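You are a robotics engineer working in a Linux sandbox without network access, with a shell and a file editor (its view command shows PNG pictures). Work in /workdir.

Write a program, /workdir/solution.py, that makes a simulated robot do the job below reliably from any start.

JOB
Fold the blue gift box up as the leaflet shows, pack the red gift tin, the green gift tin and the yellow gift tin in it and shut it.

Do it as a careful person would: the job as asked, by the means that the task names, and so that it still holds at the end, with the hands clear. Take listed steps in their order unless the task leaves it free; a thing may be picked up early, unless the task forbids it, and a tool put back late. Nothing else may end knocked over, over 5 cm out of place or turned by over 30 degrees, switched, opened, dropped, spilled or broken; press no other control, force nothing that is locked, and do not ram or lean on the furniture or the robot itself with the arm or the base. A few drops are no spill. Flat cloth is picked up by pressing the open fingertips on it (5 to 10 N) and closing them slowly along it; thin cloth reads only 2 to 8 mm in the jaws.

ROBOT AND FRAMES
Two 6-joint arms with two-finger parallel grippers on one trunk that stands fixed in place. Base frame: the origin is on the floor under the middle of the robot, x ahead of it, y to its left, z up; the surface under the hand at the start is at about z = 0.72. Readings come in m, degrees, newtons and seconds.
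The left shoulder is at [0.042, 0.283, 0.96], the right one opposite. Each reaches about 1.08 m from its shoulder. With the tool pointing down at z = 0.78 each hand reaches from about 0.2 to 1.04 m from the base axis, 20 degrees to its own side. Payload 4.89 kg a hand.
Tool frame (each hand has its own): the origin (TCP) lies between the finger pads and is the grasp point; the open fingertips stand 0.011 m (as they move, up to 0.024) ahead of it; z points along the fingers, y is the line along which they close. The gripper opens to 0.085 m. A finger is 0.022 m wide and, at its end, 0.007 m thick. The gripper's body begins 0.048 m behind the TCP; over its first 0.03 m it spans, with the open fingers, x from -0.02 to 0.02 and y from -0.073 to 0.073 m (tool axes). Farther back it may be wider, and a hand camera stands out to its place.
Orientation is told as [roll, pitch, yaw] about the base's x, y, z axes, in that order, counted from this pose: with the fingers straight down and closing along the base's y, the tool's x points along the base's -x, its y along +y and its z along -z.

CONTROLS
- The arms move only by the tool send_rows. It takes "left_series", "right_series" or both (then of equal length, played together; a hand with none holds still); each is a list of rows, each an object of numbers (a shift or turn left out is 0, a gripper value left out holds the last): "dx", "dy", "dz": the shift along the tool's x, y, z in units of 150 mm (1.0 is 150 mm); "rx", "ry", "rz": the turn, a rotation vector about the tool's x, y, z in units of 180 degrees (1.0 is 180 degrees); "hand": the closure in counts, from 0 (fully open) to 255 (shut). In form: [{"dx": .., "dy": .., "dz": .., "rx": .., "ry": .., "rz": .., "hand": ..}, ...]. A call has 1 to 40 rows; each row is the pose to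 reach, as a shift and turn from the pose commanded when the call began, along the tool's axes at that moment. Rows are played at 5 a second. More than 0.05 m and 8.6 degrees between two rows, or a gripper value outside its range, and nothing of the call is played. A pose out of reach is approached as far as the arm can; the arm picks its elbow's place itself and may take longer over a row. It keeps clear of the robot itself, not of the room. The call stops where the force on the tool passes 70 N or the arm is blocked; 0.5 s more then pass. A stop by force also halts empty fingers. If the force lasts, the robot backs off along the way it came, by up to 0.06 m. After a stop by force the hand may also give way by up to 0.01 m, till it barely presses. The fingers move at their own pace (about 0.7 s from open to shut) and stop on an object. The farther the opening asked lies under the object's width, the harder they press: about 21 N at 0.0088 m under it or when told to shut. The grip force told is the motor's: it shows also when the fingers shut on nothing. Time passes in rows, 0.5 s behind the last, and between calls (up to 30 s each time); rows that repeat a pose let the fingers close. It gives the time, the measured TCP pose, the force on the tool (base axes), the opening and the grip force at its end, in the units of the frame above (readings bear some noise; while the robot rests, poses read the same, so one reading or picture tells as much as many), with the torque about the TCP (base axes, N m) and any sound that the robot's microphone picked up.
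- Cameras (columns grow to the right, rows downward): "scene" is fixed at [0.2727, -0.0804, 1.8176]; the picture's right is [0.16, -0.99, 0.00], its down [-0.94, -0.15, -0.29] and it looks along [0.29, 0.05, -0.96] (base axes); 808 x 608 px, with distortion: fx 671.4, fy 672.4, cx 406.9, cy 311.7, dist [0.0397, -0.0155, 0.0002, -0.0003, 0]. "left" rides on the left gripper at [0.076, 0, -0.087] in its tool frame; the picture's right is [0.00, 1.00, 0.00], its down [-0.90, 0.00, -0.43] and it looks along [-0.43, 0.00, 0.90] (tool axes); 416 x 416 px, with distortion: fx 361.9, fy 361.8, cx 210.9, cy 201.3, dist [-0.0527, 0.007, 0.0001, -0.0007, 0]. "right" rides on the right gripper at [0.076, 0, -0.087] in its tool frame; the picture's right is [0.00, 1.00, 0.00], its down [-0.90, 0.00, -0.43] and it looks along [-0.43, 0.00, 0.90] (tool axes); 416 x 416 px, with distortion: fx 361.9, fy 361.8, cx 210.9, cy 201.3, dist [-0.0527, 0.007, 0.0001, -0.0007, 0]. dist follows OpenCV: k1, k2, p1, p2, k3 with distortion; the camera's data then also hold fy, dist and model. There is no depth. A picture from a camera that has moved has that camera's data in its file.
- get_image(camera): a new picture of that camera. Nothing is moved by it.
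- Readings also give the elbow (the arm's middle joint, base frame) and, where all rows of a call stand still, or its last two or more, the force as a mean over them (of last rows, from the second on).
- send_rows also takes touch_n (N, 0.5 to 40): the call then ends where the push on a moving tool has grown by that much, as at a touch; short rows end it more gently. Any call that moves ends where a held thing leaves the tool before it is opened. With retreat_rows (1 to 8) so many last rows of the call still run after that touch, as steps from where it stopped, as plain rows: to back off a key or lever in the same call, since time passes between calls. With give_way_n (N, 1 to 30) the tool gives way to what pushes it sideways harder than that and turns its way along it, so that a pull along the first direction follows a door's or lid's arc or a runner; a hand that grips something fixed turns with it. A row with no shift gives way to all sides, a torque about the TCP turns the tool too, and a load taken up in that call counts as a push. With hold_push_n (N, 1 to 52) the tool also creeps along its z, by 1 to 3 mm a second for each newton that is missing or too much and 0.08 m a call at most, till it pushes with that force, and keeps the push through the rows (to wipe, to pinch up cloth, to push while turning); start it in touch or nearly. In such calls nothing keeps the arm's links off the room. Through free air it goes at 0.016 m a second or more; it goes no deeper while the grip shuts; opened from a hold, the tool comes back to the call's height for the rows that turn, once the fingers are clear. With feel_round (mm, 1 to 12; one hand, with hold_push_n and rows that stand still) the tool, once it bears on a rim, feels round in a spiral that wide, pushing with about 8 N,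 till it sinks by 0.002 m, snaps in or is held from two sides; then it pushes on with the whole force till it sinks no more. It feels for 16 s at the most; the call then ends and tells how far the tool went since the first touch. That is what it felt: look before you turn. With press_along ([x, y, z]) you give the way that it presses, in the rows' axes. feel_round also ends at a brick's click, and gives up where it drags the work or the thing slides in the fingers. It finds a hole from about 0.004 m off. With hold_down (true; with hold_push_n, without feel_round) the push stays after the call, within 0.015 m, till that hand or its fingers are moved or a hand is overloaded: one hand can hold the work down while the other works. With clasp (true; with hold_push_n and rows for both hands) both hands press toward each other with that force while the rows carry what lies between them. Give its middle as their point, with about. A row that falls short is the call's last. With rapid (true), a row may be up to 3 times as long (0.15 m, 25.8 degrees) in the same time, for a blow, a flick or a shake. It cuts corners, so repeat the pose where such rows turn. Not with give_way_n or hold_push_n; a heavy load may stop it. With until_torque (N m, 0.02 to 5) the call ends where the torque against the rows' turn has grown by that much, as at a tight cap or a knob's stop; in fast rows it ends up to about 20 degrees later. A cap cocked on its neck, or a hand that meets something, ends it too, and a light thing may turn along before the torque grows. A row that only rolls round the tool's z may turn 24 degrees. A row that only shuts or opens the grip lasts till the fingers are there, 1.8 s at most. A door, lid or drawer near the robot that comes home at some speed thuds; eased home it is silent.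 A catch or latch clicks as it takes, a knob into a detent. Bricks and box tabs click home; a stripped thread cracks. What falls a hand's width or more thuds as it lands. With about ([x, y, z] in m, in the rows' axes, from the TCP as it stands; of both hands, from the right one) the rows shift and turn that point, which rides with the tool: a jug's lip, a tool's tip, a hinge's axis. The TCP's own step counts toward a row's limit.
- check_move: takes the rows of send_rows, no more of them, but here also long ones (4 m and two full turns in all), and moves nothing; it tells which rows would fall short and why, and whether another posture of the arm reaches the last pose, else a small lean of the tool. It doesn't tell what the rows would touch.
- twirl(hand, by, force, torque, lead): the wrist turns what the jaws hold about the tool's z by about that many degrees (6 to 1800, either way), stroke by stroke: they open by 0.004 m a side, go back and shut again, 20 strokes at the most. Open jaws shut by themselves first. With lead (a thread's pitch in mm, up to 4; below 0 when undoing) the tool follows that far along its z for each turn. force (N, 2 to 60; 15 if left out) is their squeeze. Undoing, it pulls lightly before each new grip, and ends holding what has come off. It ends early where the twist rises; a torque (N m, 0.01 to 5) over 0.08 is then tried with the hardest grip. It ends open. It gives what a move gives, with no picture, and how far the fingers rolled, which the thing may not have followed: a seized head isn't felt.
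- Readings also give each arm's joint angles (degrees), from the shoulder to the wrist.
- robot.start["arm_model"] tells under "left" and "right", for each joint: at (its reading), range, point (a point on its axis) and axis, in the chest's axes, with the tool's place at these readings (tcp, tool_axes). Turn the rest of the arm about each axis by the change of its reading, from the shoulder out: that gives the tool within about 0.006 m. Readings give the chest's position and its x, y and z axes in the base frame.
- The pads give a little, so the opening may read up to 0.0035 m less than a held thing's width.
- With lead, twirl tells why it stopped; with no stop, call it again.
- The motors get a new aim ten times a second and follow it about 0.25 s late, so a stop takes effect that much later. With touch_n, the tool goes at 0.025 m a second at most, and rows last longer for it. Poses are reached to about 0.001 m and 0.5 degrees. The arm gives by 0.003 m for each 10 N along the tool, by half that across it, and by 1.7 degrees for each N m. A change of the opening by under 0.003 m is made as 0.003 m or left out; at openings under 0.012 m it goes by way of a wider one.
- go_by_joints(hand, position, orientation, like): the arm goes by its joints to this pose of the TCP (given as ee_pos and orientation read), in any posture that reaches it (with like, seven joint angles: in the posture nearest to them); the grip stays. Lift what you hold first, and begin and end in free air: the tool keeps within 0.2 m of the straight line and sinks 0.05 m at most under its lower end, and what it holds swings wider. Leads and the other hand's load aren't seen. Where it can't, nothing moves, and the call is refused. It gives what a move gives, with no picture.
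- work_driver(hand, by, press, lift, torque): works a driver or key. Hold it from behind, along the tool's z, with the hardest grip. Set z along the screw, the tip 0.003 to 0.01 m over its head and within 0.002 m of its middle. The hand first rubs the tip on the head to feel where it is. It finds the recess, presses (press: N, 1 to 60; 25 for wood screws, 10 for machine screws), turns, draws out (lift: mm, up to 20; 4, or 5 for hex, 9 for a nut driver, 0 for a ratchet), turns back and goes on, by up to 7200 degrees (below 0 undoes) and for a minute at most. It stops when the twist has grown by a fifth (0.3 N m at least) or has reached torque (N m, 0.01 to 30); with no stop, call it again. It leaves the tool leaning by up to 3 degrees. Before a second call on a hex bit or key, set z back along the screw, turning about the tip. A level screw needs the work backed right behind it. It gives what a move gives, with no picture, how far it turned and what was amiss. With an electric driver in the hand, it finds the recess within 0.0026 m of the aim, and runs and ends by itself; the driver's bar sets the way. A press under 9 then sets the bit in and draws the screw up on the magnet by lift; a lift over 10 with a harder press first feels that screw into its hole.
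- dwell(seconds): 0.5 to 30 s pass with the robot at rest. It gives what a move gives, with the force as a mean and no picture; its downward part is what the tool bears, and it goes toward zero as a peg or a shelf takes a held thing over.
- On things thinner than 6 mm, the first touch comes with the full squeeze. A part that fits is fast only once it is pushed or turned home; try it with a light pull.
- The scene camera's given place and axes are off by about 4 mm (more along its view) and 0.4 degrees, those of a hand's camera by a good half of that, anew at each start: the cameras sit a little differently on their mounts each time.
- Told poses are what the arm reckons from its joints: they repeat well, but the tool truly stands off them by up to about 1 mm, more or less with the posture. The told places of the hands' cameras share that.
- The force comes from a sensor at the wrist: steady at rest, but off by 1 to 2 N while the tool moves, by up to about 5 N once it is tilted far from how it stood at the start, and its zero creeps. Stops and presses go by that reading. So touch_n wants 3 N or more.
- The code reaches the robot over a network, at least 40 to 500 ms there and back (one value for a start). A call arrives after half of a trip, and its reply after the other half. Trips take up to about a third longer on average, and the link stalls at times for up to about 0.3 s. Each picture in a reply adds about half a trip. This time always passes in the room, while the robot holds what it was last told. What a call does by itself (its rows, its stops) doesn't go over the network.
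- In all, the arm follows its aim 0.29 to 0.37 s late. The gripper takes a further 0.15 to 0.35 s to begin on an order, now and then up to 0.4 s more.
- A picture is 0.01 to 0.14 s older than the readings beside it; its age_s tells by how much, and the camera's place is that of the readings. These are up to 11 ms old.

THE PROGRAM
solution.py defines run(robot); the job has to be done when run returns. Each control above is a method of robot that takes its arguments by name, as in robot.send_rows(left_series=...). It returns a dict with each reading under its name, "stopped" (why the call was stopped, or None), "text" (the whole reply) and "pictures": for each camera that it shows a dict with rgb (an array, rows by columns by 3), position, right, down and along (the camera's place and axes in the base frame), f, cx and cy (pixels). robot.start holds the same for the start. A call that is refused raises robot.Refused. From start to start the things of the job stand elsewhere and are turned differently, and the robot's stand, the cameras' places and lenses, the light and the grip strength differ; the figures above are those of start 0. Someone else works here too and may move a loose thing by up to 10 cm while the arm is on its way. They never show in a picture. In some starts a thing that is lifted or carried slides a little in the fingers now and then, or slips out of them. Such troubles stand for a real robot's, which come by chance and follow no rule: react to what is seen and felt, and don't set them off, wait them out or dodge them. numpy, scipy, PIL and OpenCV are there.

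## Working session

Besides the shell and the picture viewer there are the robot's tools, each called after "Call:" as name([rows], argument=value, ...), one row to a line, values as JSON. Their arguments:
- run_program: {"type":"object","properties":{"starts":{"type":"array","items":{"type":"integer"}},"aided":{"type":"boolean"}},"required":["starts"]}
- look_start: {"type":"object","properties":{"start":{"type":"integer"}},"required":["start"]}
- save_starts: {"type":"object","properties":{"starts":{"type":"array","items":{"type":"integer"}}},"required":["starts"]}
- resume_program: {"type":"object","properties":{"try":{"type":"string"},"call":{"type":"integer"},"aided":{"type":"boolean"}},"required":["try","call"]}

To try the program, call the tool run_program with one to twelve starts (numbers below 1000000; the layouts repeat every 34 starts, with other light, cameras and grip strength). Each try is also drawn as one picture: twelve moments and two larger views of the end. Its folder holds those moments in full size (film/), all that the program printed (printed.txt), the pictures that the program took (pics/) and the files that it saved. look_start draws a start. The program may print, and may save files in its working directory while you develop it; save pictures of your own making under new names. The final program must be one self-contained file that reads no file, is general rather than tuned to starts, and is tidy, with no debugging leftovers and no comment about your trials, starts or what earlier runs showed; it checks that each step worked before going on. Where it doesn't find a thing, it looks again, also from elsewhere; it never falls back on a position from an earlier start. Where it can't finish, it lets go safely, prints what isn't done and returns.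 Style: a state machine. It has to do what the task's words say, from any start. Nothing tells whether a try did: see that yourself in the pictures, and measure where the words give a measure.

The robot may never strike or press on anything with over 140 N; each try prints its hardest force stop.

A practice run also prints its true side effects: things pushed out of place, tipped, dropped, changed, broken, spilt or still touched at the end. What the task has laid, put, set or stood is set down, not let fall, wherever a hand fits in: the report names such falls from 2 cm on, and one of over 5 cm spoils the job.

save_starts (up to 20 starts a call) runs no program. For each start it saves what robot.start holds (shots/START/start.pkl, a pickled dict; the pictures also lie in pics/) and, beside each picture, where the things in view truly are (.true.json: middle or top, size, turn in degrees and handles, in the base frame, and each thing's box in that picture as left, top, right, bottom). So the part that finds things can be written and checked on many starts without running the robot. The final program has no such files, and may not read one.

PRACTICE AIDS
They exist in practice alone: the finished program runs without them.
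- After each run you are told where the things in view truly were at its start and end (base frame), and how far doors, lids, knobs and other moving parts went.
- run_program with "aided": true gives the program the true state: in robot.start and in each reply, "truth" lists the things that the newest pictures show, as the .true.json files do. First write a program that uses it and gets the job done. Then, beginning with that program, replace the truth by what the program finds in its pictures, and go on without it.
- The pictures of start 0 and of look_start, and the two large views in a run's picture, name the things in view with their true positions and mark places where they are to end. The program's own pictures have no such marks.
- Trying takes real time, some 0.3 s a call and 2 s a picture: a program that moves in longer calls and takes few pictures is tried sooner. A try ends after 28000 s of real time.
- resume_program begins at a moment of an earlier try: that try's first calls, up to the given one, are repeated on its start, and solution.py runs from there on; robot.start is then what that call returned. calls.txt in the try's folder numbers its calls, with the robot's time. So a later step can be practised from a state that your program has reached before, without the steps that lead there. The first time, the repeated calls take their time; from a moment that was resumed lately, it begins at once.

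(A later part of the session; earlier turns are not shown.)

View /workdir/v/m0.png

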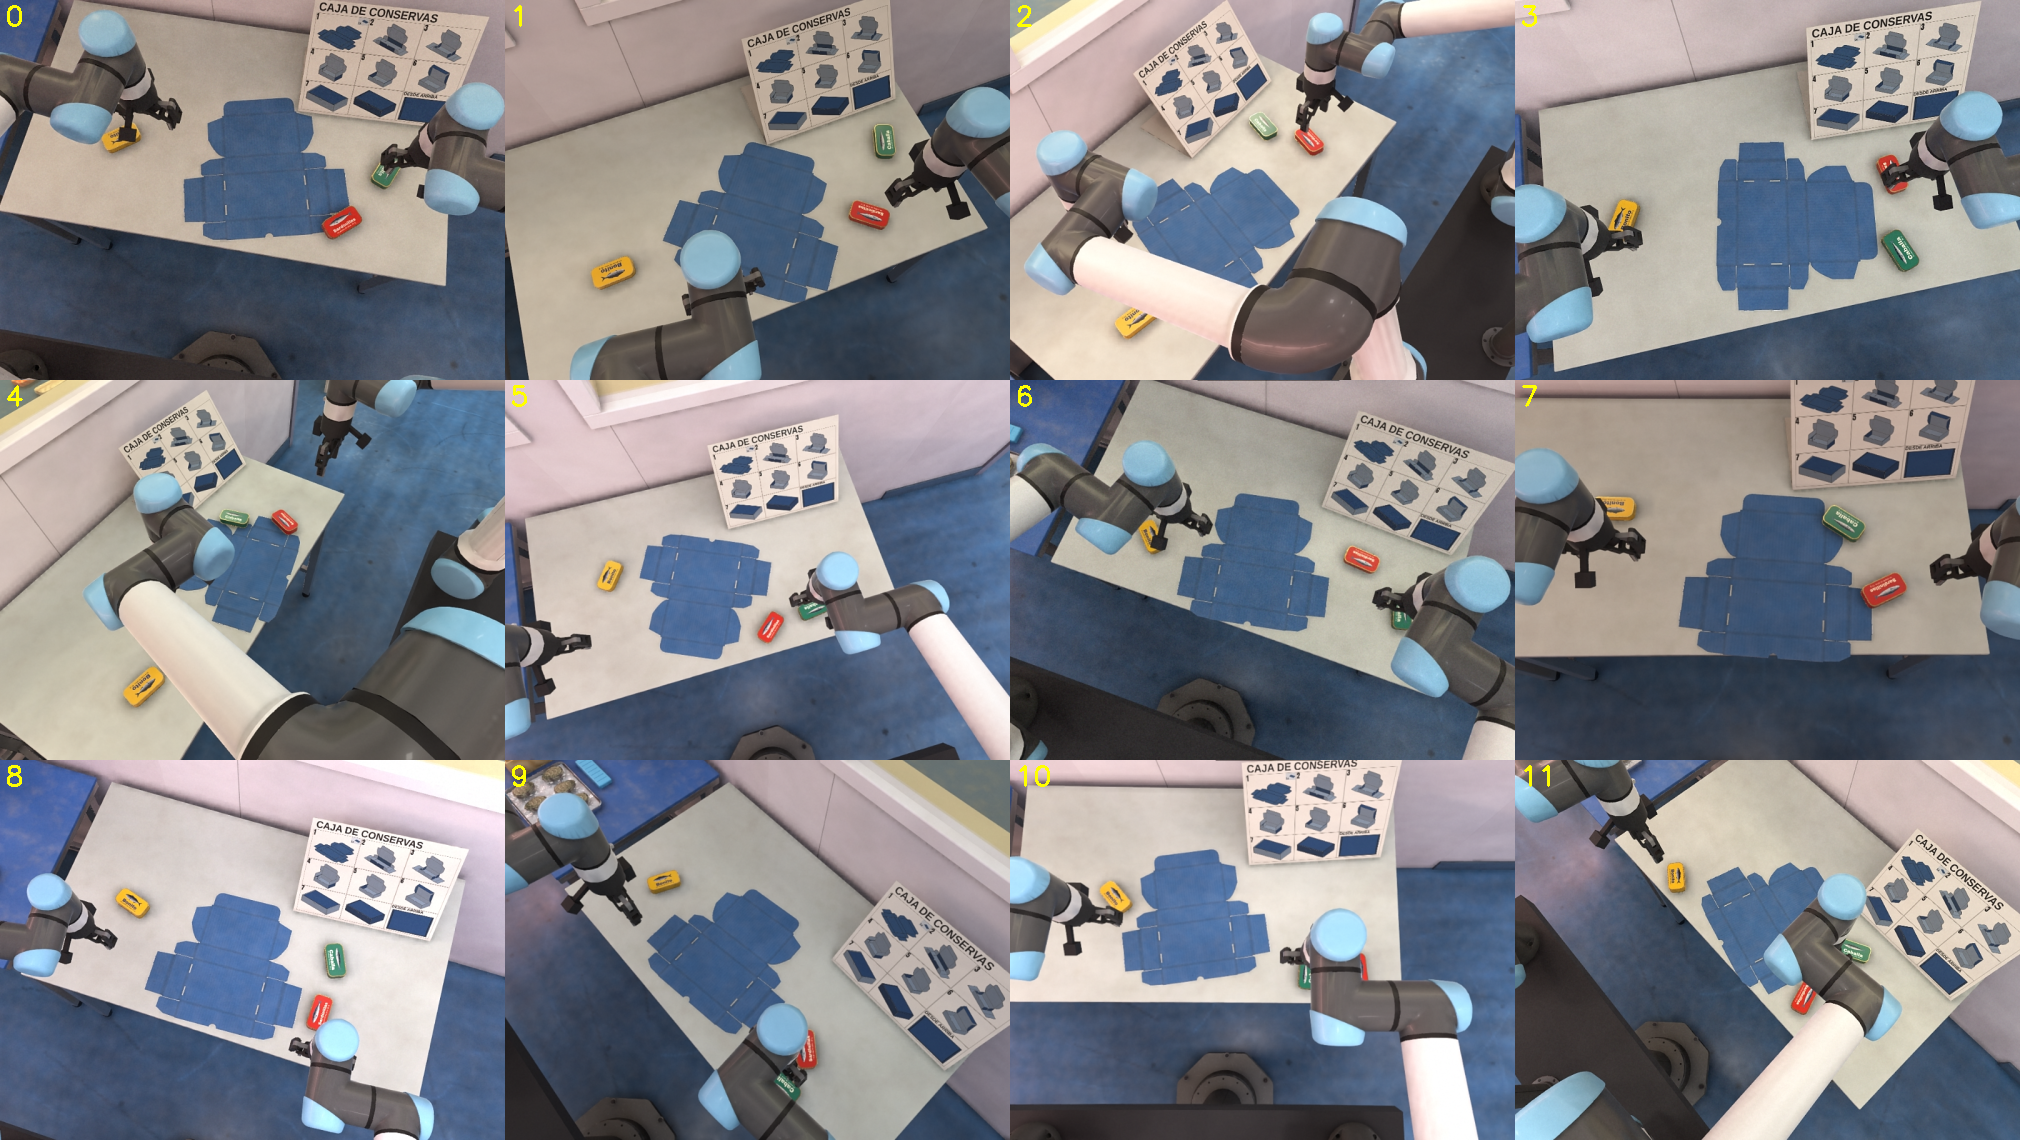

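View /workdir/v/leaf.png

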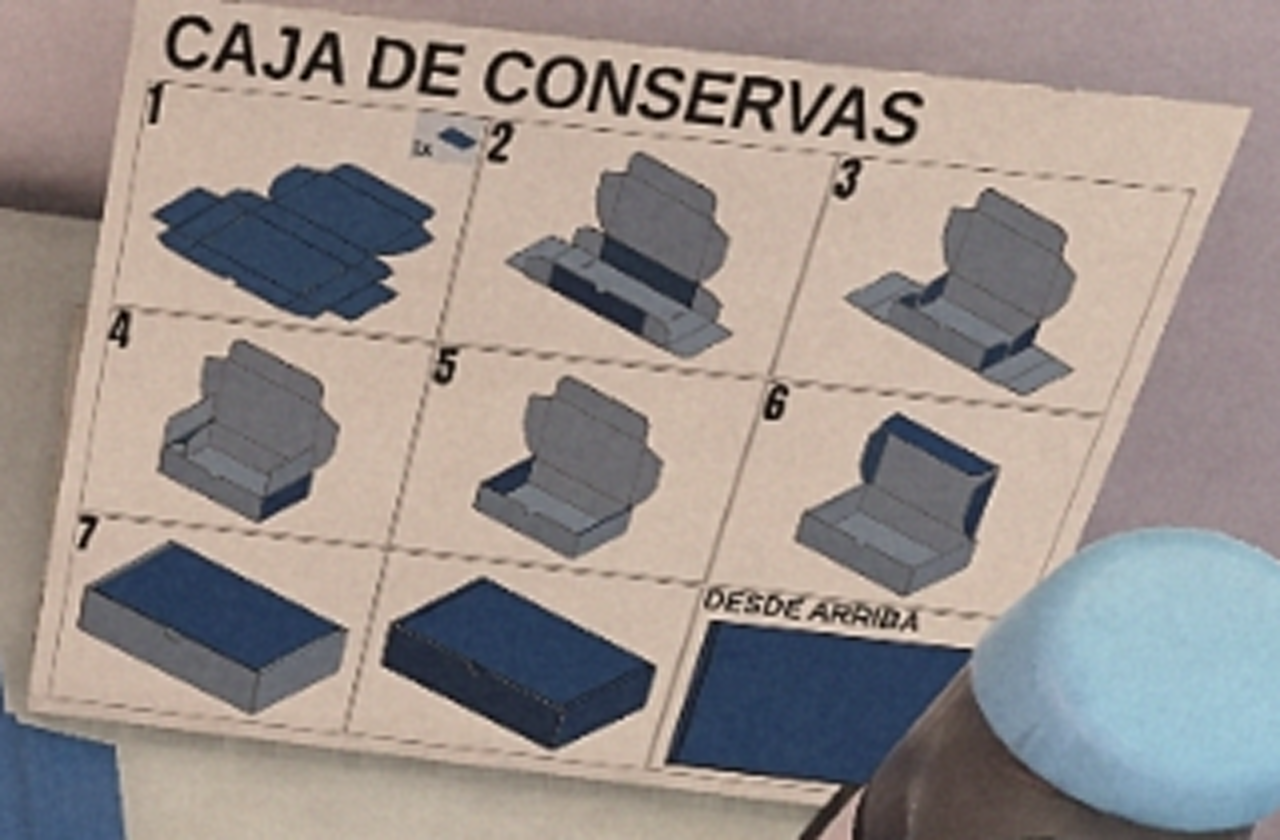

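View /workdir/v/blank.png

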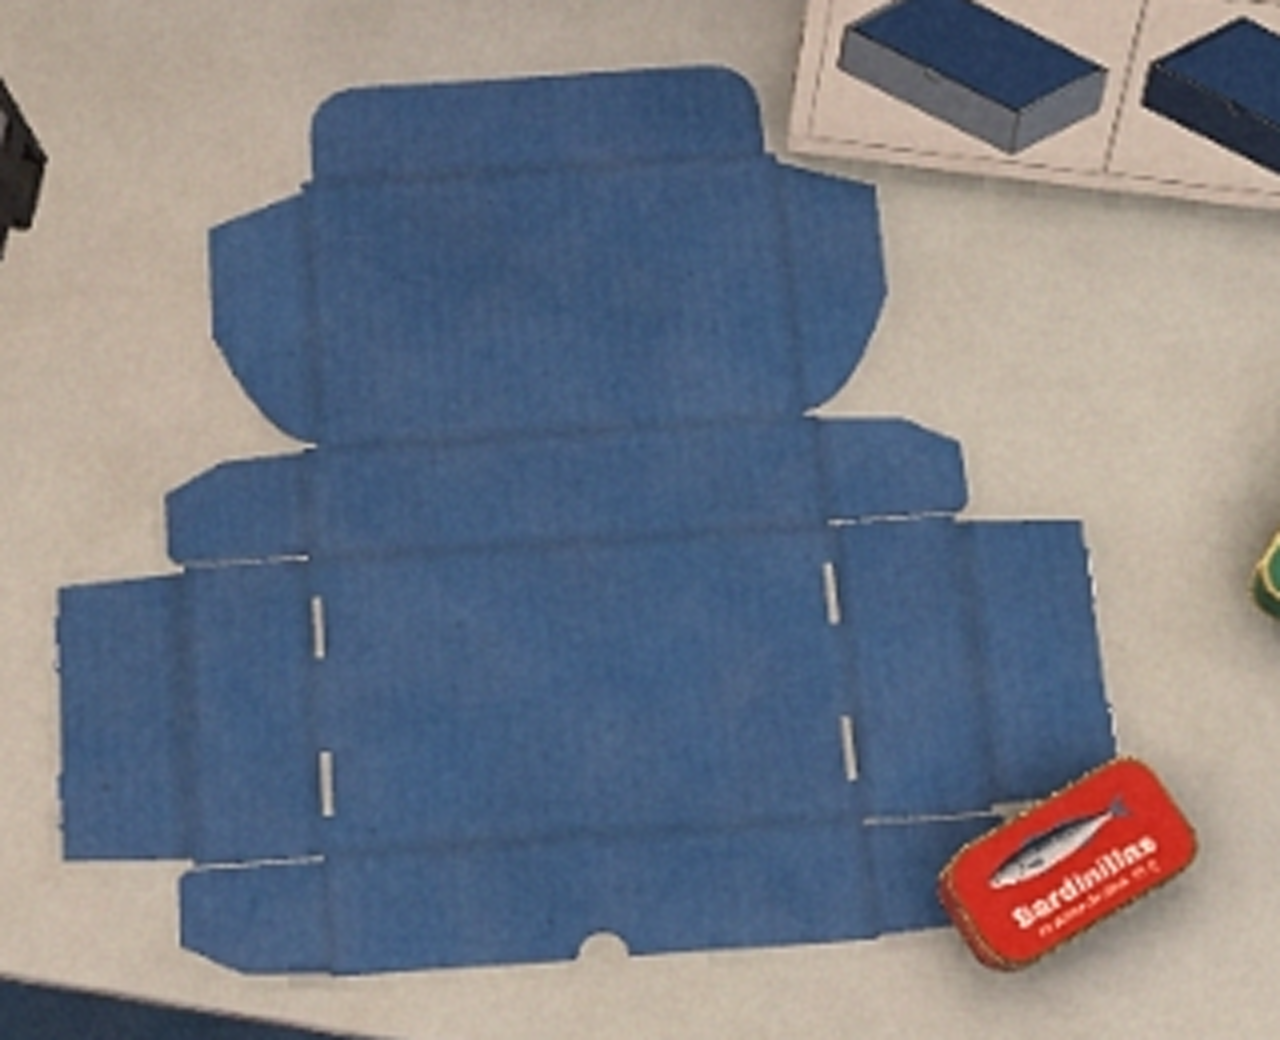

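View /workdir/v/m1.png

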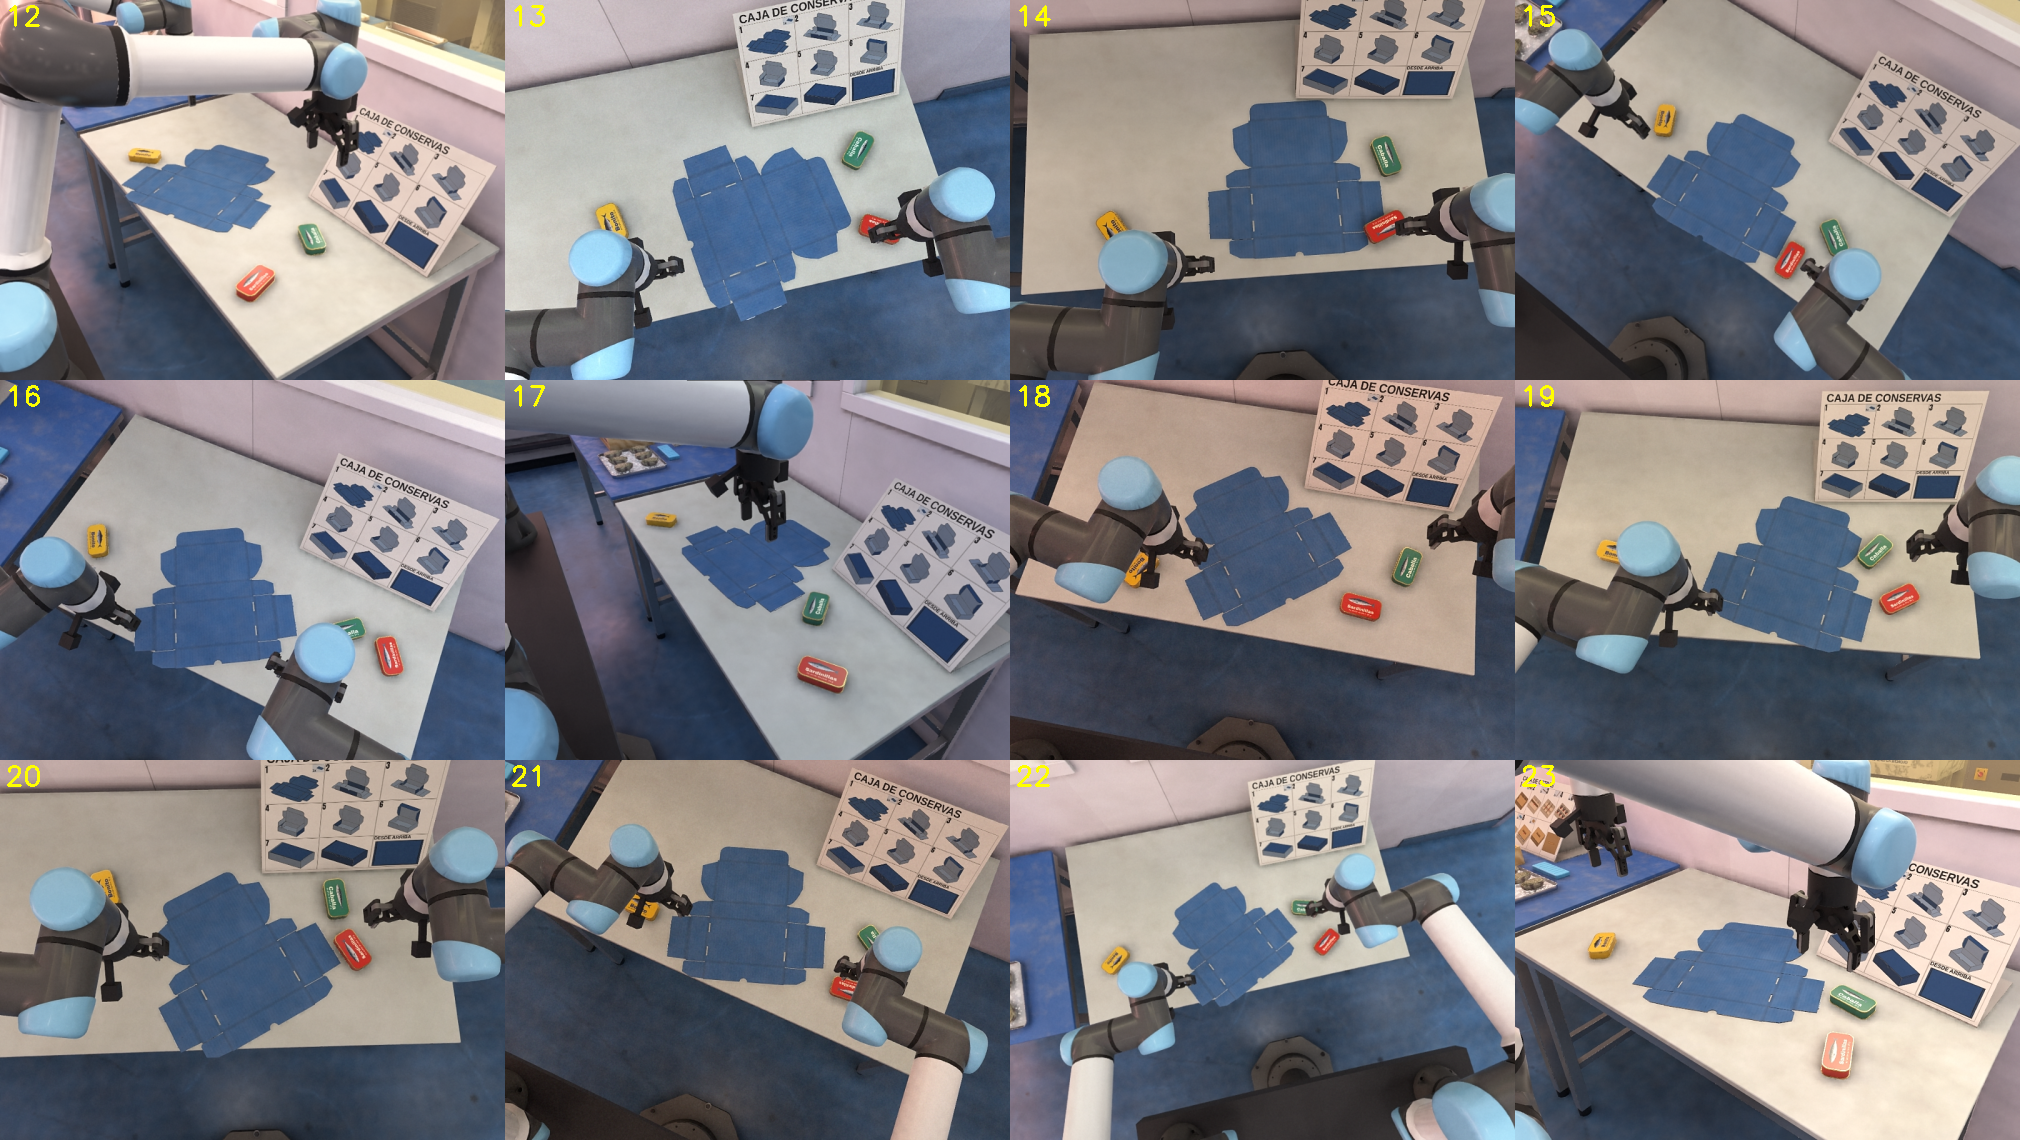

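View /workdir/v/m2.png

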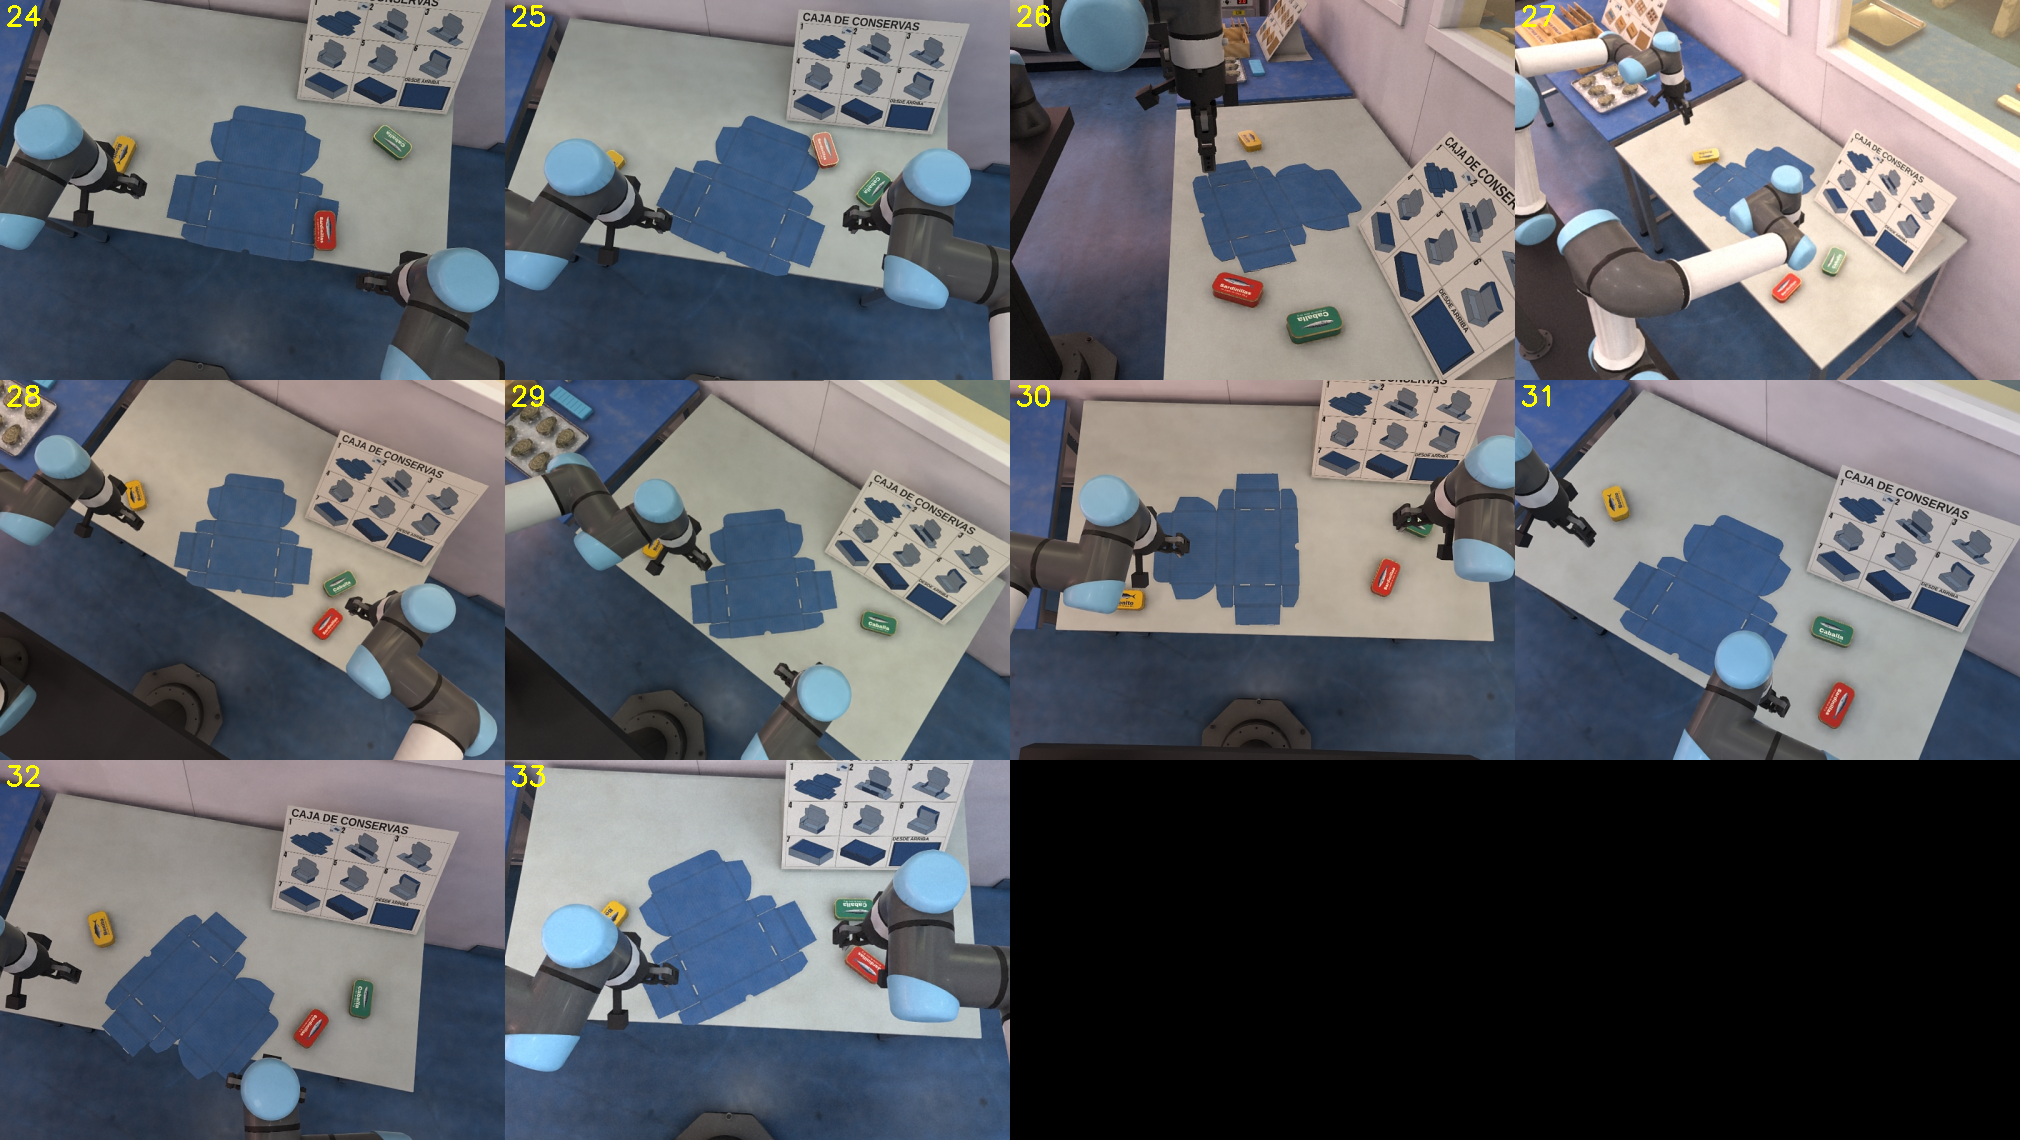

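```bash
cd /workdir; python3 -c "
import json,pickle,numpy as np
for s in range(34):
    T={}
    for c in ['left','right','scene']:
        for t in json.load(open(f'shots/{s}/pics/000_{c}.true.json'))['things']: T[t['name']]=t
    d=pickle.load(open(f'shots/{s}/start.pkl','rb'))
    b=T.get('blue gift box')
    print(s,b['centre'],b['size'],b['yaw'],[ (T[n+' gift tin']['centre'],T[n+' gift tin']['yaw']) if n+' gift tin' in T else None for n in ['red','green','yellow']], d['pictures']['scene']['position'].round(2))
print(T.keys())
"; python3 -c "import mujoco" ; python3 -c "import matplotlib"; python3 -c "import scipy,cv2;print(scipy.__version__,cv2.__version__)"
```

```text
0 [0.613, -0.055, 0.721] [0.231, 0.132, 0.002] -76.0 [([0.566, -0.266, 0.733], -50.0), ([0.736, -0.374, 0.731], 156.0), ([0.708, 0.373, 0.731], 127.0)] [ 0.27 -0.08  1.82]
1 [0.736, 0.105, 0.721] [0.231, 0.132, 0.002] -128.0 [([0.692, -0.218, 0.731], 49.0), ([0.879, -0.36, 0.731], -22.0), ([0.787, 0.456, 0.731], 92.0)] [0.41 0.2  1.82]
2 [0.683, 0.177, 0.721] [0.231, 0.132, 0.002] 163.0 [([0.628, -0.303, 0.731], -20.0), ([0.781, -0.268, 0.731], 160.0), ([0.652, 0.431, 0.731], 78.0)] [0.12 0.62 1.95]
3 [0.753, 0.046, 0.721] [0.231, 0.132, 0.002] 169.0 [([0.806, -0.318, 0.731], -173.0), ([0.604, -0.279, 0.731], 17.0), ([0.829, 0.396, 0.731], -27.0)] [0.49 0.08 1.83]
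4 [0.624, -0.176, 0.721] [0.231, 0.132, 0.002] -78.0 [([0.628, -0.393, 0.733], -24.0), ([0.791, -0.318, 0.733], -167.0), ([0.68, 0.303, 0.731], 77.0)] [0.3  0.4  1.66]
5 [0.886, 0.015, 0.721] [0.231, 0.132, 0.002] 66.0 [([0.632, -0.147, 0.731], -48.0), ([0.654, -0.305, 0.731], 97.0), ([0.95, 0.335, 0.731], -33.0)] [ 0.53 -0.08  1.86]
6 [0.581, -0.063, 0.721] [0.231, 0.132, 0.002] -80.0 [([0.764, -0.347, 0.731], 84.0), ([0.649, -0.5, 0.731], -166.0), ([0.623, 0.284, 0.731], -135.0)] [ 0.37 -0.18  1.84]
7 [0.609, -0.164, 0.721] [0.231, 0.132, 0.002] -94.0 [([0.648, -0.417, 0.732], 116.0), ([0.819, -0.331, 0.733], 54.0), ([0.862, 0.238, 0.731], 88.0)] [ 0.32 -0.14  1.82]
8 [0.688, 0.062, 0.721] [0.231, 0.132, 0.002] -87.0 [([0.702, -0.225, 0.731], -2.0), ([0.867, -0.227, 0.731], -158.0), ([0.857, 0.414, 0.731], -108.0)] [ 0.37 -0.14  2.18]
9 [0.679, 0.104, 0.721] [0.231, 0.132, 0.002] -82.0 [([0.717, -0.243, 0.731], 51.0), ([0.604, -0.269, 0.731], 96.0), ([0.754, 0.447, 0.731], -21.0)] [ 0.49 -0.3   1.82]
10 [0.634, 0.033, 0.721] [0.231, 0.132, 0.002] -82.0 [([0.55, -0.461, 0.731], -175.0), ([0.542, -0.31, 0.731], -4.0), ([0.772, 0.285, 0.731], -139.0)] [ 0.43 -0.17  1.84]
11 [0.642, 0.016, 0.721] [0.231, 0.132, 0.002] -104.0 [([0.606, -0.268, 0.731], -161.0), ([0.821, -0.266, 0.731], -62.0), ([0.568, 0.322, 0.731], -125.0)] [ 0.39 -0.36  1.81]
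12 [0.61, 0.091, 0.721] [0.231, 0.132, 0.002] -62.0 [([0.553, -0.319, 0.731], 20.0), ([0.762, -0.266, 0.731], 68.0), ([0.574, 0.365, 0.731], -45.0)] [ 0.07 -1.04  1.58]
13 [0.732, 0.013, 0.721] [0.231, 0.132, 0.002] -172.0 [([0.645, -0.352, 0.731], 59.0), ([0.865, -0.357, 0.731], 138.0), ([0.809, 0.31, 0.731], 13.0)] [ 0.5  -0.    1.84]
14 [0.663, -0.043, 0.721] [0.231, 0.132, 0.002] -90.0 [([0.602, -0.263, 0.733], 112.0), ([0.786, -0.287, 0.731], -166.0), ([0.637, 0.415, 0.731], 34.0)] [0.48 0.06 1.87]
15 [0.646, 0.04, 0.721] [0.231, 0.132, 0.002] -83.0 [([0.629, -0.222, 0.731], 4.0), ([0.756, -0.289, 0.731], 55.0), ([0.76, 0.346, 0.731], -151.0)] [ 0.48 -0.26  1.84]
16 [0.696, -0.051, 0.721] [0.231, 0.132, 0.002] -59.0 [([0.808, -0.519, 0.731], 33.0), ([0.823, -0.39, 0.731], -50.0), ([0.77, 0.383, 0.731], -145.0)] [ 0.45 -0.28  1.83]
17 [0.621, 0.07, 0.721] [0.231, 0.132, 0.002] -84.0 [([0.573, -0.383, 0.731], -55.0), ([0.687, -0.215, 0.731], 40.0), ([0.502, 0.418, 0.731], -43.0)] [ 0.2  -0.75  1.41]
18 [0.648, 0.002, 0.721] [0.231, 0.132, 0.002] -53.0 [([0.57, -0.252, 0.731], -95.0), ([0.7, -0.361, 0.731], -15.0), ([0.571, 0.338, 0.731], 152.0)] [ 0.28 -0.05  1.77]
19 [0.683, -0.044, 0.721] [0.231, 0.132, 0.002] -104.0 [([0.69, -0.343, 0.731], -60.0), ([0.823, -0.28, 0.731], -42.0), ([0.767, 0.435, 0.731], -101.0)] [ 0.32 -0.02  1.84]
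20 [0.652, 0.0, 0.721] [0.231, 0.132, 0.002] -63.0 [([0.732, -0.256, 0.731], 30.0), ([0.867, -0.224, 0.731], -174.0), ([0.907, 0.364, 0.731], 17.0)] [ 0.46 -0.    1.82]
21 [0.707, 0.037, 0.721] [0.231, 0.132, 0.002] -70.0 [([0.694, -0.283, 0.731], 96.0), ([0.85, -0.297, 0.731], 57.0), ([0.675, 0.36, 0.731], -89.0)] [ 0.34 -0.17  2.14]
22 [0.636, 0.117, 0.721] [0.231, 0.132, 0.002] -64.0 [([0.617, -0.206, 0.731], -53.0), ([0.761, -0.158, 0.731], -106.0), ([0.717, 0.568, 0.731], 131.0)] [0.44 0.07 1.92]
23 [0.675, -0.124, 0.721] [0.231, 0.132, 0.002] -67.0 [([0.616, -0.458, 0.731], 23.0), ([0.779, -0.401, 0.731], -97.0), ([0.588, 0.25, 0.731], 41.0)] [ 0.04 -0.74  1.36]
24 [0.707, -0.136, 0.721] [0.231, 0.132, 0.002] -90.0 [([0.678, -0.33, 0.733], -171.0), ([0.951, -0.482, 0.731], 57.0), ([0.797, 0.245, 0.731], 170.0)] [ 0.45 -0.19  1.84]
25 [0.684, -0.045, 0.721] [0.231, 0.132, 0.002] -104.0 [([0.906, -0.251, 0.732], -158.0), ([0.81, -0.396, 0.731], 146.0), ([0.76, 0.342, 0.731], -26.0)] [ 0.37 -0.14  1.82]
26 [0.69, 0.03, 0.721] [0.231, 0.132, 0.002] -81.0 [([0.645, -0.253, 0.731], -28.0), ([0.781, -0.359, 0.731], -174.0), ([0.742, 0.357, 0.731], -77.0)] [ 0.62 -0.83  1.41]
27 [0.73, 0.091, 0.721] [0.231, 0.132, 0.002] -82.0 [([0.593, -0.29, 0.731], 8.0), ([0.778, -0.318, 0.731], 23.0), ([0.745, 0.358, 0.731], 154.0)] [ 0.   -0.9   2.17]
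28 [0.701, 0.0, 0.721] [0.231, 0.132, 0.002] -67.0 [([0.649, -0.34, 0.731], -11.0), ([0.782, -0.314, 0.731], -32.0), ([0.699, 0.425, 0.731], 48.0)] [ 0.47 -0.18  1.85]
29 [0.702, -0.072, 0.721] [0.231, 0.132, 0.002] -46.0 [([0.583, -0.351, 0.731], -33.0), ([0.845, -0.399, 0.731], -68.0), ([0.632, 0.307, 0.731], 13.0)] [ 0.48 -0.23  1.85]
30 [0.7, 0.001, 0.721] [0.231, 0.132, 0.002] 2.0 [([0.615, -0.357, 0.731], -23.0), ([0.776, -0.444, 0.731], 65.0), ([0.535, 0.361, 0.731], -90.0)] [ 0.37 -0.03  1.89]
31 [0.694, 0.019, 0.721] [0.231, 0.132, 0.002] -87.0 [([0.671, -0.384, 0.731], 179.0), ([0.825, -0.295, 0.731], -81.0), ([0.856, 0.404, 0.731], 53.0)] [ 0.46 -0.32  1.84]
32 [0.77, 0.118, 0.721] [0.231, 0.132, 0.002] 149.0 [([0.708, -0.267, 0.731], 153.0), ([0.813, -0.389, 0.731], 178.0), ([0.872, 0.363, 0.731], 32.0)] [ 0.53 -0.15  1.85]
33 [0.671, -0.02, 0.721] [0.231, 0.132, 0.002] -60.0 [([0.666, -0.367, 0.731], 53.0), ([0.812, -0.338, 0.731], 92.0), ([0.753, 0.294, 0.731], 147.0)] [ 0.41 -0.1   1.8 ]
dict_keys(['blue gift box', 'red gift tin', 'blue gift box inside', 'green gift tin', 'yellow gift tin', 'blue gift box left wall top', 'blue gift box left inner wall', 'blue gift box left outer wall', 'blue gift box left front ear', 'blue gift box left back ear', 'blue gift box right front ear', 'blue gift box front wall', 'blue gift box right inner wall', 'blue gift box right wall top', 'blue gift box back wall', 'blue gift box right outer wall'])
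1.16.1 4.12.0Traceback (most recent call last):
  File "<string>", line 1, in <module>
    import matplotlib
ModuleNotFoundError: No module named 'matplotlib'
```

```bash
cd /workdir; python3 -c "import mujoco; print(mujoco.__version__)"; python3 -c "
import importlib.metadata as m
print(sorted((d.metadata['Name'],d.version) for d in m.distributions()))"; which gcc g++ cc; python3 -c "
import json,pickle,numpy as np,collections
A=collections.defaultdict(list)
for s in range(34):
    T={}
    for c in ['left','right','scene']:
        for t in json.load(open(f'shots/{s}/pics/000_{c}.true.json'))['things']: T[t['name']]=t
    b=T['blue gift box'];c=np.array(b['centre']);a=np.radians(b['yaw'])
    # refine yaw
    u=np.array([np.cos(a),np.sin(a),0]);v=np.array([-np.sin(a),np.cos(a),0]);R=np.array([u,v,[0,0,1]])
    for n,t in T.items():
        if n.startswith('blue'):
            for k in ['centre','pivot','top']:
                if k in t: A[n,k].append(R@(np.array(t[k])-c)*1000)
            if 'handles' in t: A[n,'handles'].append(R@(np.array(t['handles'][0])-c)*1000)
            if 'axis' in t: A[n,'axis'].append(R@np.array(t['axis']))
            if 'shut_open' in t: A[n,'so'].append(t['shut_open'])
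for k in sorted(A): print(k,len(A[k]),np.mean(A[k],0).round(1),np.std(A[k],0).round(1))
"
```

```text
3.10.0
[('PyOpenGL', '3.1.10'), ('absl-py', '2.2.2'), ('etils', '1.12.0'), ('fsspec', '2024.12.0'), ('glfw', '2.10.0'), ('importlib_resources', '6.4.4'), ('mujoco', '3.10.0'), ('numpy', '2.3.5'), ('opencv-python-headless', '4.12.0.88'), ('pillow', '12.3.0'), ('scipy', '1.16.1'), ('typing_extensions', '4.15.0'), ('zipp', '3.21.0')]
('blue gift box', 'centre') 34 [0. 0. 0.] [0. 0. 0.]
('blue gift box back wall', 'axis') 21 [1. 0. 0.] [0. 0. 0.]
('blue gift box back wall', 'centre') 21 [ 0.  92.2  0. ] [0.6 0.4 0. ]
('blue gift box back wall', 'pivot') 21 [ 0.  66.1  0. ] [0.7 0.4 0. ]
('blue gift box back wall', 'so') 21 [90.  0.] [0. 0.]
('blue gift box front wall', 'axis') 26 [-1.  0.  0.] [0. 0. 0.]
('blue gift box front wall', 'centre') 26 [ -0.1 -91.6   0. ] [0.6 0.3 0. ]
('blue gift box front wall', 'pivot') 26 [ -0.1 -66.1   0. ] [0.4 0.3 0. ]
('blue gift box front wall', 'so') 26 [90.  0.] [0. 0.]
('blue gift box inside', 'top') 34 [-0.1  4.1  1. ] [0.4 0.3 0. ]
('blue gift box left back ear', 'axis') 28 [0. 1. 0.] [0. 0. 0.]
('blue gift box left back ear', 'centre') 28 [-142.6   90.9    0. ] [0.6 0.8 0. ]
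('blue gift box left back ear', 'handles') 28 [-167.3   86.9    0. ] [0.5 0.8 0. ]
('blue gift box left back ear', 'pivot') 28 [-113.3   92.8    0. ] [0.5 0.6 0. ]
('blue gift box left back ear', 'so') 28 [90.  0.] [0. 0.]
('blue gift box left front ear', 'axis') 30 [0. 1. 0.] [0. 0. 0.]
('blue gift box left front ear', 'centre') 30 [-142.9  -90.3    0. ] [0.6 0.8 0. ]
('blue gift box left front ear', 'handles') 30 [-167.6  -86.2    0. ] [0.5 0.8 0. ]
('blue gift box left front ear', 'pivot') 30 [-113.5  -92.3    0. ] [0.6 0.7 0. ]
('blue gift box left front ear', 'so') 30 [90.  0.] [0. 0.]
('blue gift box left inner wall', 'axis') 29 [0. 1. 0.] [0. 0. 0.]
('blue gift box left inner wall', 'centre') 29 [-198.3    0.4    0. ] [0.3 1.  0. ]
('blue gift box left inner wall', 'handles') 29 [-216.     0.3    0. ] [0.4 1.1 0. ]
('blue gift box left inner wall', 'pivot') 29 [-172.7    0.3    0. ] [0.4 0.7 0. ]
('blue gift box left inner wall', 'so') 29 [90.  0.] [0. 0.]
('blue gift box left lid wing', 'axis') 22 [0. 1. 0.] [0. 0. 0.]
('blue gift box left lid wing', 'centre') 22 [-126.8  186.4    0. ] [1.  0.7 0. ]
('blue gift box left lid wing', 'handles') 22 [-143.4  201.6    0. ] [1.1 0.7 0. ]
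('blue gift box left lid wing', 'pivot') 22 [-107.4  182.1    0. ] [1.1 0.5 0. ]
('blue gift box left lid wing', 'so') 22 [90.  0.] [0. 0.]
('blue gift box left outer wall', 'axis') 30 [0. 1. 0.] [0. 0. 0.]
('blue gift box left outer wall', 'centre') 30 [-142.     0.3    0. ] [0.4 0.6 0. ]
('blue gift box left outer wall', 'pivot') 30 [-115.9    0.3    0. ] [0.4 0.6 0. ]
('blue gift box left outer wall', 'so') 30 [90.  0.] [0. 0.]
('blue gift box left wall top', 'axis') 30 [0. 1. 0.] [0. 0. 0.]
('blue gift box left wall top', 'centre') 30 [-170.3    0.4    0. ] [0.4 0.8 0. ]
('blue gift box left wall top', 'pivot') 30 [-167.9    0.3    0. ] [0.4 0.8 0. ]
('blue gift box left wall top', 'so') 30 [90.  0.] [0. 0.]
('blue gift box lid', 'axis') 11 [1. 0. 0.] [0. 0. 0.]
('blue gift box lid', 'centre') 11 [ -0.5 182.8   0. ] [0.8 0.3 0. ]
('blue gift box lid', 'pivot') 11 [ -0.3 118.    0. ] [0.7 0.3 0. ]
('blue gift box lid', 'so') 11 [90.  0.] [0. 0.]
('blue gift box right back ear', 'axis') 16 [-0. -1.  0.] [0. 0. 0.]
('blue gift box right back ear', 'centre') 16 [142.8  90.2   0. ] [0.6 1.  0. ]
('blue gift box right back ear', 'handles') 16 [167.4  86.2   0. ] [0.6 1.1 0. ]
('blue gift box right back ear', 'pivot') 16 [113.4  92.2   0. ] [0.7 0.9 0. ]
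('blue gift box right back ear', 'so') 16 [90.  0.] [0. 0.]
('blue gift box right front ear', 'axis') 30 [-0. -1.  0.] [0. 0. 0.]
('blue gift box right front ear', 'centre') 30 [142.7 -90.8   0. ] [0.7 1.  0. ]
('blue gift box right front ear', 'handles') 30 [167.4 -86.7   0. ] [0.6 1.  0. ]
('blue gift box right front ear', 'pivot') 30 [113.2 -92.8   0. ] [0.7 0.8 0. ]
('blue gift box right front ear', 'so') 30 [90.  0.] [0. 0.]
('blue gift box right inner wall', 'axis') 29 [-0. -1.  0.] [0. 0. 0.]
('blue gift box right inner wall', 'centre') 29 [ 1.982e+02 -1.000e-01  0.000e+00] [0.4 1.2 0. ]
('blue gift box right inner wall', 'handles') 29 [ 2.16e+02 -2.00e-01  0.00e+00] [0.4 1.4 0. ]
('blue gift box right inner wall', 'pivot') 29 [172.6  -0.2   0. ] [0.4 1.2 0. ]
('blue gift box right inner wall', 'so') 29 [90.  0.] [0. 0.]
('blue gift box right lid wing', 'axis') 10 [ 0. -1.  0.] [0. 0. 0.]
('blue gift box right lid wing', 'centre') 10 [126.7 186.4   0. ] [1.  0.9 0. ]
('blue gift box right lid wing', 'handles') 10 [143.1 201.4   0. ] [1.2 0.9 0. ]
('blue gift box right lid wing', 'pivot') 10 [107.2 182.2   0. ] [1.  0.6 0. ]
('blue gift box right lid wing', 'so') 10 [90.  0.] [0. 0.]
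('blue gift box right outer wall', 'axis') 26 [-0. -1.  0.] [0. 0. 0.]
('blue gift box right outer wall', 'centre') 26 [141.9  -0.2   0. ] [0.3 0.9 0. ]
('blue gift box right outer wall', 'pivot') 26 [115.7  -0.2   0. ] [0.4 0.8 0. ]
('blue gift box right outer wall', 'so') 26 [90.  0.] [0. 0.]
('blue gift box right wall top', 'axis') 27 [-0. -1.  0.] [0. 0. 0.]
('blue gift box right wall top', 'centre') 27 [170.2  -0.3   0. ] [0.4 1.1 0. ]
('blue gift box right wall top', 'pivot') 27 [167.8  -0.2   0. ] [0.4 1.3 0. ]
('blue gift box right wall top', 'so') 27 [90.  0.] [0. 0.]
('blue gift box tuck flap', 'axis') 8 [1. 0. 0.] [0. 0. 0.]
('blue gift box tuck flap', 'centre') 8 [ -0.5 270.9   0. ] [1.2 0.2 0. ]
('blue gift box tuck flap', 'handles') 8 [ -0.5 285.8   0. ] [1.6 0.3 0. ]
('blue gift box tuck flap', 'pivot') 8 [ -0.4 247.7   0. ] [1.3 0.2 0. ]
('blue gift box tuck flap', 'so') 8 [90.  0.] [0. 0.]which: no gcc in (/usr/local/sbin:/usr/local/bin:/usr/sbin:/usr/bin:/sbin:/bin)
which: no g++ in (/usr/local/sbin:/usr/local/bin:/usr/sbin:/usr/bin:/sbin:/bin)
which: no cc in (/usr/local/sbin:/usr/local/bin:/usr/sbin:/usr/bin:/sbin:/bin)
```

```bash
mkdir -p /workdir/dev && cd /workdir/dev && cat > lib0.py <<'EOF'
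import time
import numpy as np
import cv2
from scipy.spatial.transform import Rotation as Rot, Slerp

DOWN = np.diag([-1.0, 1.0, -1.0])
HANDS = ("left", "right")
def rz(a): return Rot.from_euler("z", a, degrees=True).as_matrix()
def ry(a): return Rot.from_euler("y", a, degrees=True).as_matrix()
def rx(a): return Rot.from_euler("x", a, degrees=True).as_matrix()
def counts(width): return float(np.clip(255 * (1 - width / 0.085), 0, 255))
def tip_ahead(w):
    y = w / 2 - 0.0427 + 0.037
    return 0.011 + np.sqrt(0.0575 ** 2 - y ** 2) - 0.044

class Arms:
    def __init__(s, robot):
        s.r = robot; s.last = robot.start; s.cmd = {}; s.hand = {h: None for h in HANDS}; s.n = 0
        for h in HANDS: s.sync(h)
    def pose(s, h):
        return np.array(s.last[h + "_ee_pos"], float), Rot.from_euler("xyz", s.last[h + "_orientation"], degrees=True).as_matrix() @ DOWN
    def sync(s, h): s.cmd[h] = s.pose(h)
    def move(s, step=0.03, turn=8.0, hold=0, **kw):
        paths = {h: kw.pop(h) for h in HANDS if h in kw}
        n = max(len(p) for p in paths.values())
        rows = {h: [] for h in paths}; cur = {h: s.cmd[h] for h in paths}
        for i in range(n):
            tg = {h: p[min(i, len(p) - 1)] for h, p in paths.items()}
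            k = 1
            for h in paths:
                k = max(k, int(np.ceil(np.linalg.norm(tg[h][0] - cur[h][0]) / step - 1e-6)), int(np.ceil(np.degrees(Rot.from_matrix(cur[h][1].T @ tg[h][1]).magnitude()) / turn- 1e-6)))
            for h in paths:
                rv = Rot.from_matrix(cur[h][1].T @ tg[h][1]).as_rotvec()
                for j in range(1, k + 1):
                    rows[h].append((cur[h][0] + (tg[h][0] - cur[h][0]) * j / k, cur[h][1] @ Rot.from_rotvec(rv * j / k).as_matrix(), tg[h][2] if len(tg[h]) > 2 else None))
                cur[h] = tg[h][:2]
        for h in rows: rows[h] += [rows[h][-1]] * hold
        N = len(next(iter(rows.values())))
        for a in range(0, N, 40):
            args = {}
            for h in rows:
                p0, R0 = s.cmd[h]; out = []
                for p, R, g in rows[h][a:a + 40]:
                    d = R0.T @ (p - p0) / 0.15; r = Rot.from_matrix(R0.T @ R).as_rotvec() / np.pi
                    row = dict(zip(("dx", "dy", "dz", "rx", "ry", "rz"), map(float, [*d, *r])))
                    if g is not None: row["hand"] = g
                    out.append(row)
                args[h + "_series"] = out
            s.last = s.r.send_rows(**args, **kw); s.n += 1
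            for h in rows: s.cmd[h] = rows[h][a:a + 40][-1][:2]
            if s.last["stopped"]:
                print("  stopped:", s.last["stopped"])
                for h in rows: s.sync(h)
                break
        return s.last

class Truth:
    def __init__(s, robot): s.r = robot; s.T = {}; s.take(robot.start)
    def take(s, rep):
        t = rep.get("truth") or []
        if isinstance(t, dict): t = t["things"]
        s.new = {x["name"]: x for x in t}; s.T.update(s.new)
    def look(s, cam="scene", tag=""):
        rep = s.r.get_image(camera=cam); s.take(rep); s.show(tag); return rep
    def show(s, tag=""):
        b = s.new.get("blue gift box")
        ab = lambda n: "".join(w[0] for w in n.split()[3:]) if len(n.split()) > 4 else n.split()[3]
        print(tag, (b["centre"], b["yaw"], b["tilt"]) if b else None, {ab(n): t["now"] for n, t in s.new.items() if "now" in t and abs(t["now"]) > 0.4})
    def frame(s):
        b = s.T["blue gift box"]
        return np.array([*b["centre"][:2], 0.72]), rz(b["yaw"])
EOF
cat > e1.py <<'EOF'
def run(robot):
    A = Arms(robot); T = Truth(robot); T.show()
    print(type(robot.start["truth"]), [m for m in dir(robot) if not m.startswith('_')])
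    # the left camera looks at the right gripper from two sides
    Rr = DOWN
    t0 = time.time()
    pl = np.array([0.65, 0.12, 0.93])
    Rl = rx(-65) @ rz(-90) @ DOWN
    A.move(left=[(pl, Rl, 0)], right=[(np.array([0.65, -0.12, 0.9]), rz(90) @ DOWN, 255)], step=0.045)
    print(time.time() - t0, A.last["text"], list(A.last["pictures"]), A.last.keys())
    robot.get_image(camera="left")
    A.move(right=[(np.array([0.65, -0.12, 0.9]), rz(90) @ DOWN, 128)], hold=3)
    print(A.last["right_width"]); robot.get_image(camera="left")
    A.move(right=[(np.array([0.65, -0.12, 0.9]), rz(90) @ DOWN, 0)], hold=3)
    print(A.last["right_width"]); robot.get_image(camera="left")
    A.move(right=[(np.array([0.65, -0.12, 0.9]), DOWN, 255)], hold=3)
    print(A.last["right_width"]); robot.get_image(camera="left")
    for g in (0, 32, 64, 96, 128, 160, 192, 224, 240, 255):
        A.move(right=[(np.array([0.65, -0.12, 0.9]), DOWN, g)], hold=3)
        print(g, A.last["right_width"])
    robot.get_image(camera="right")
    robot.get_image(camera="scene")
    rows = [dict(dy=0.01 / 0.15 * i) for i in range(1, 25)]
    print(robot.check_move(right_series=rows)["text"])
    print(time.time() - t0)
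EOF
cat lib0.py e1.py > ../solution.py
```

```text
(no output)
```

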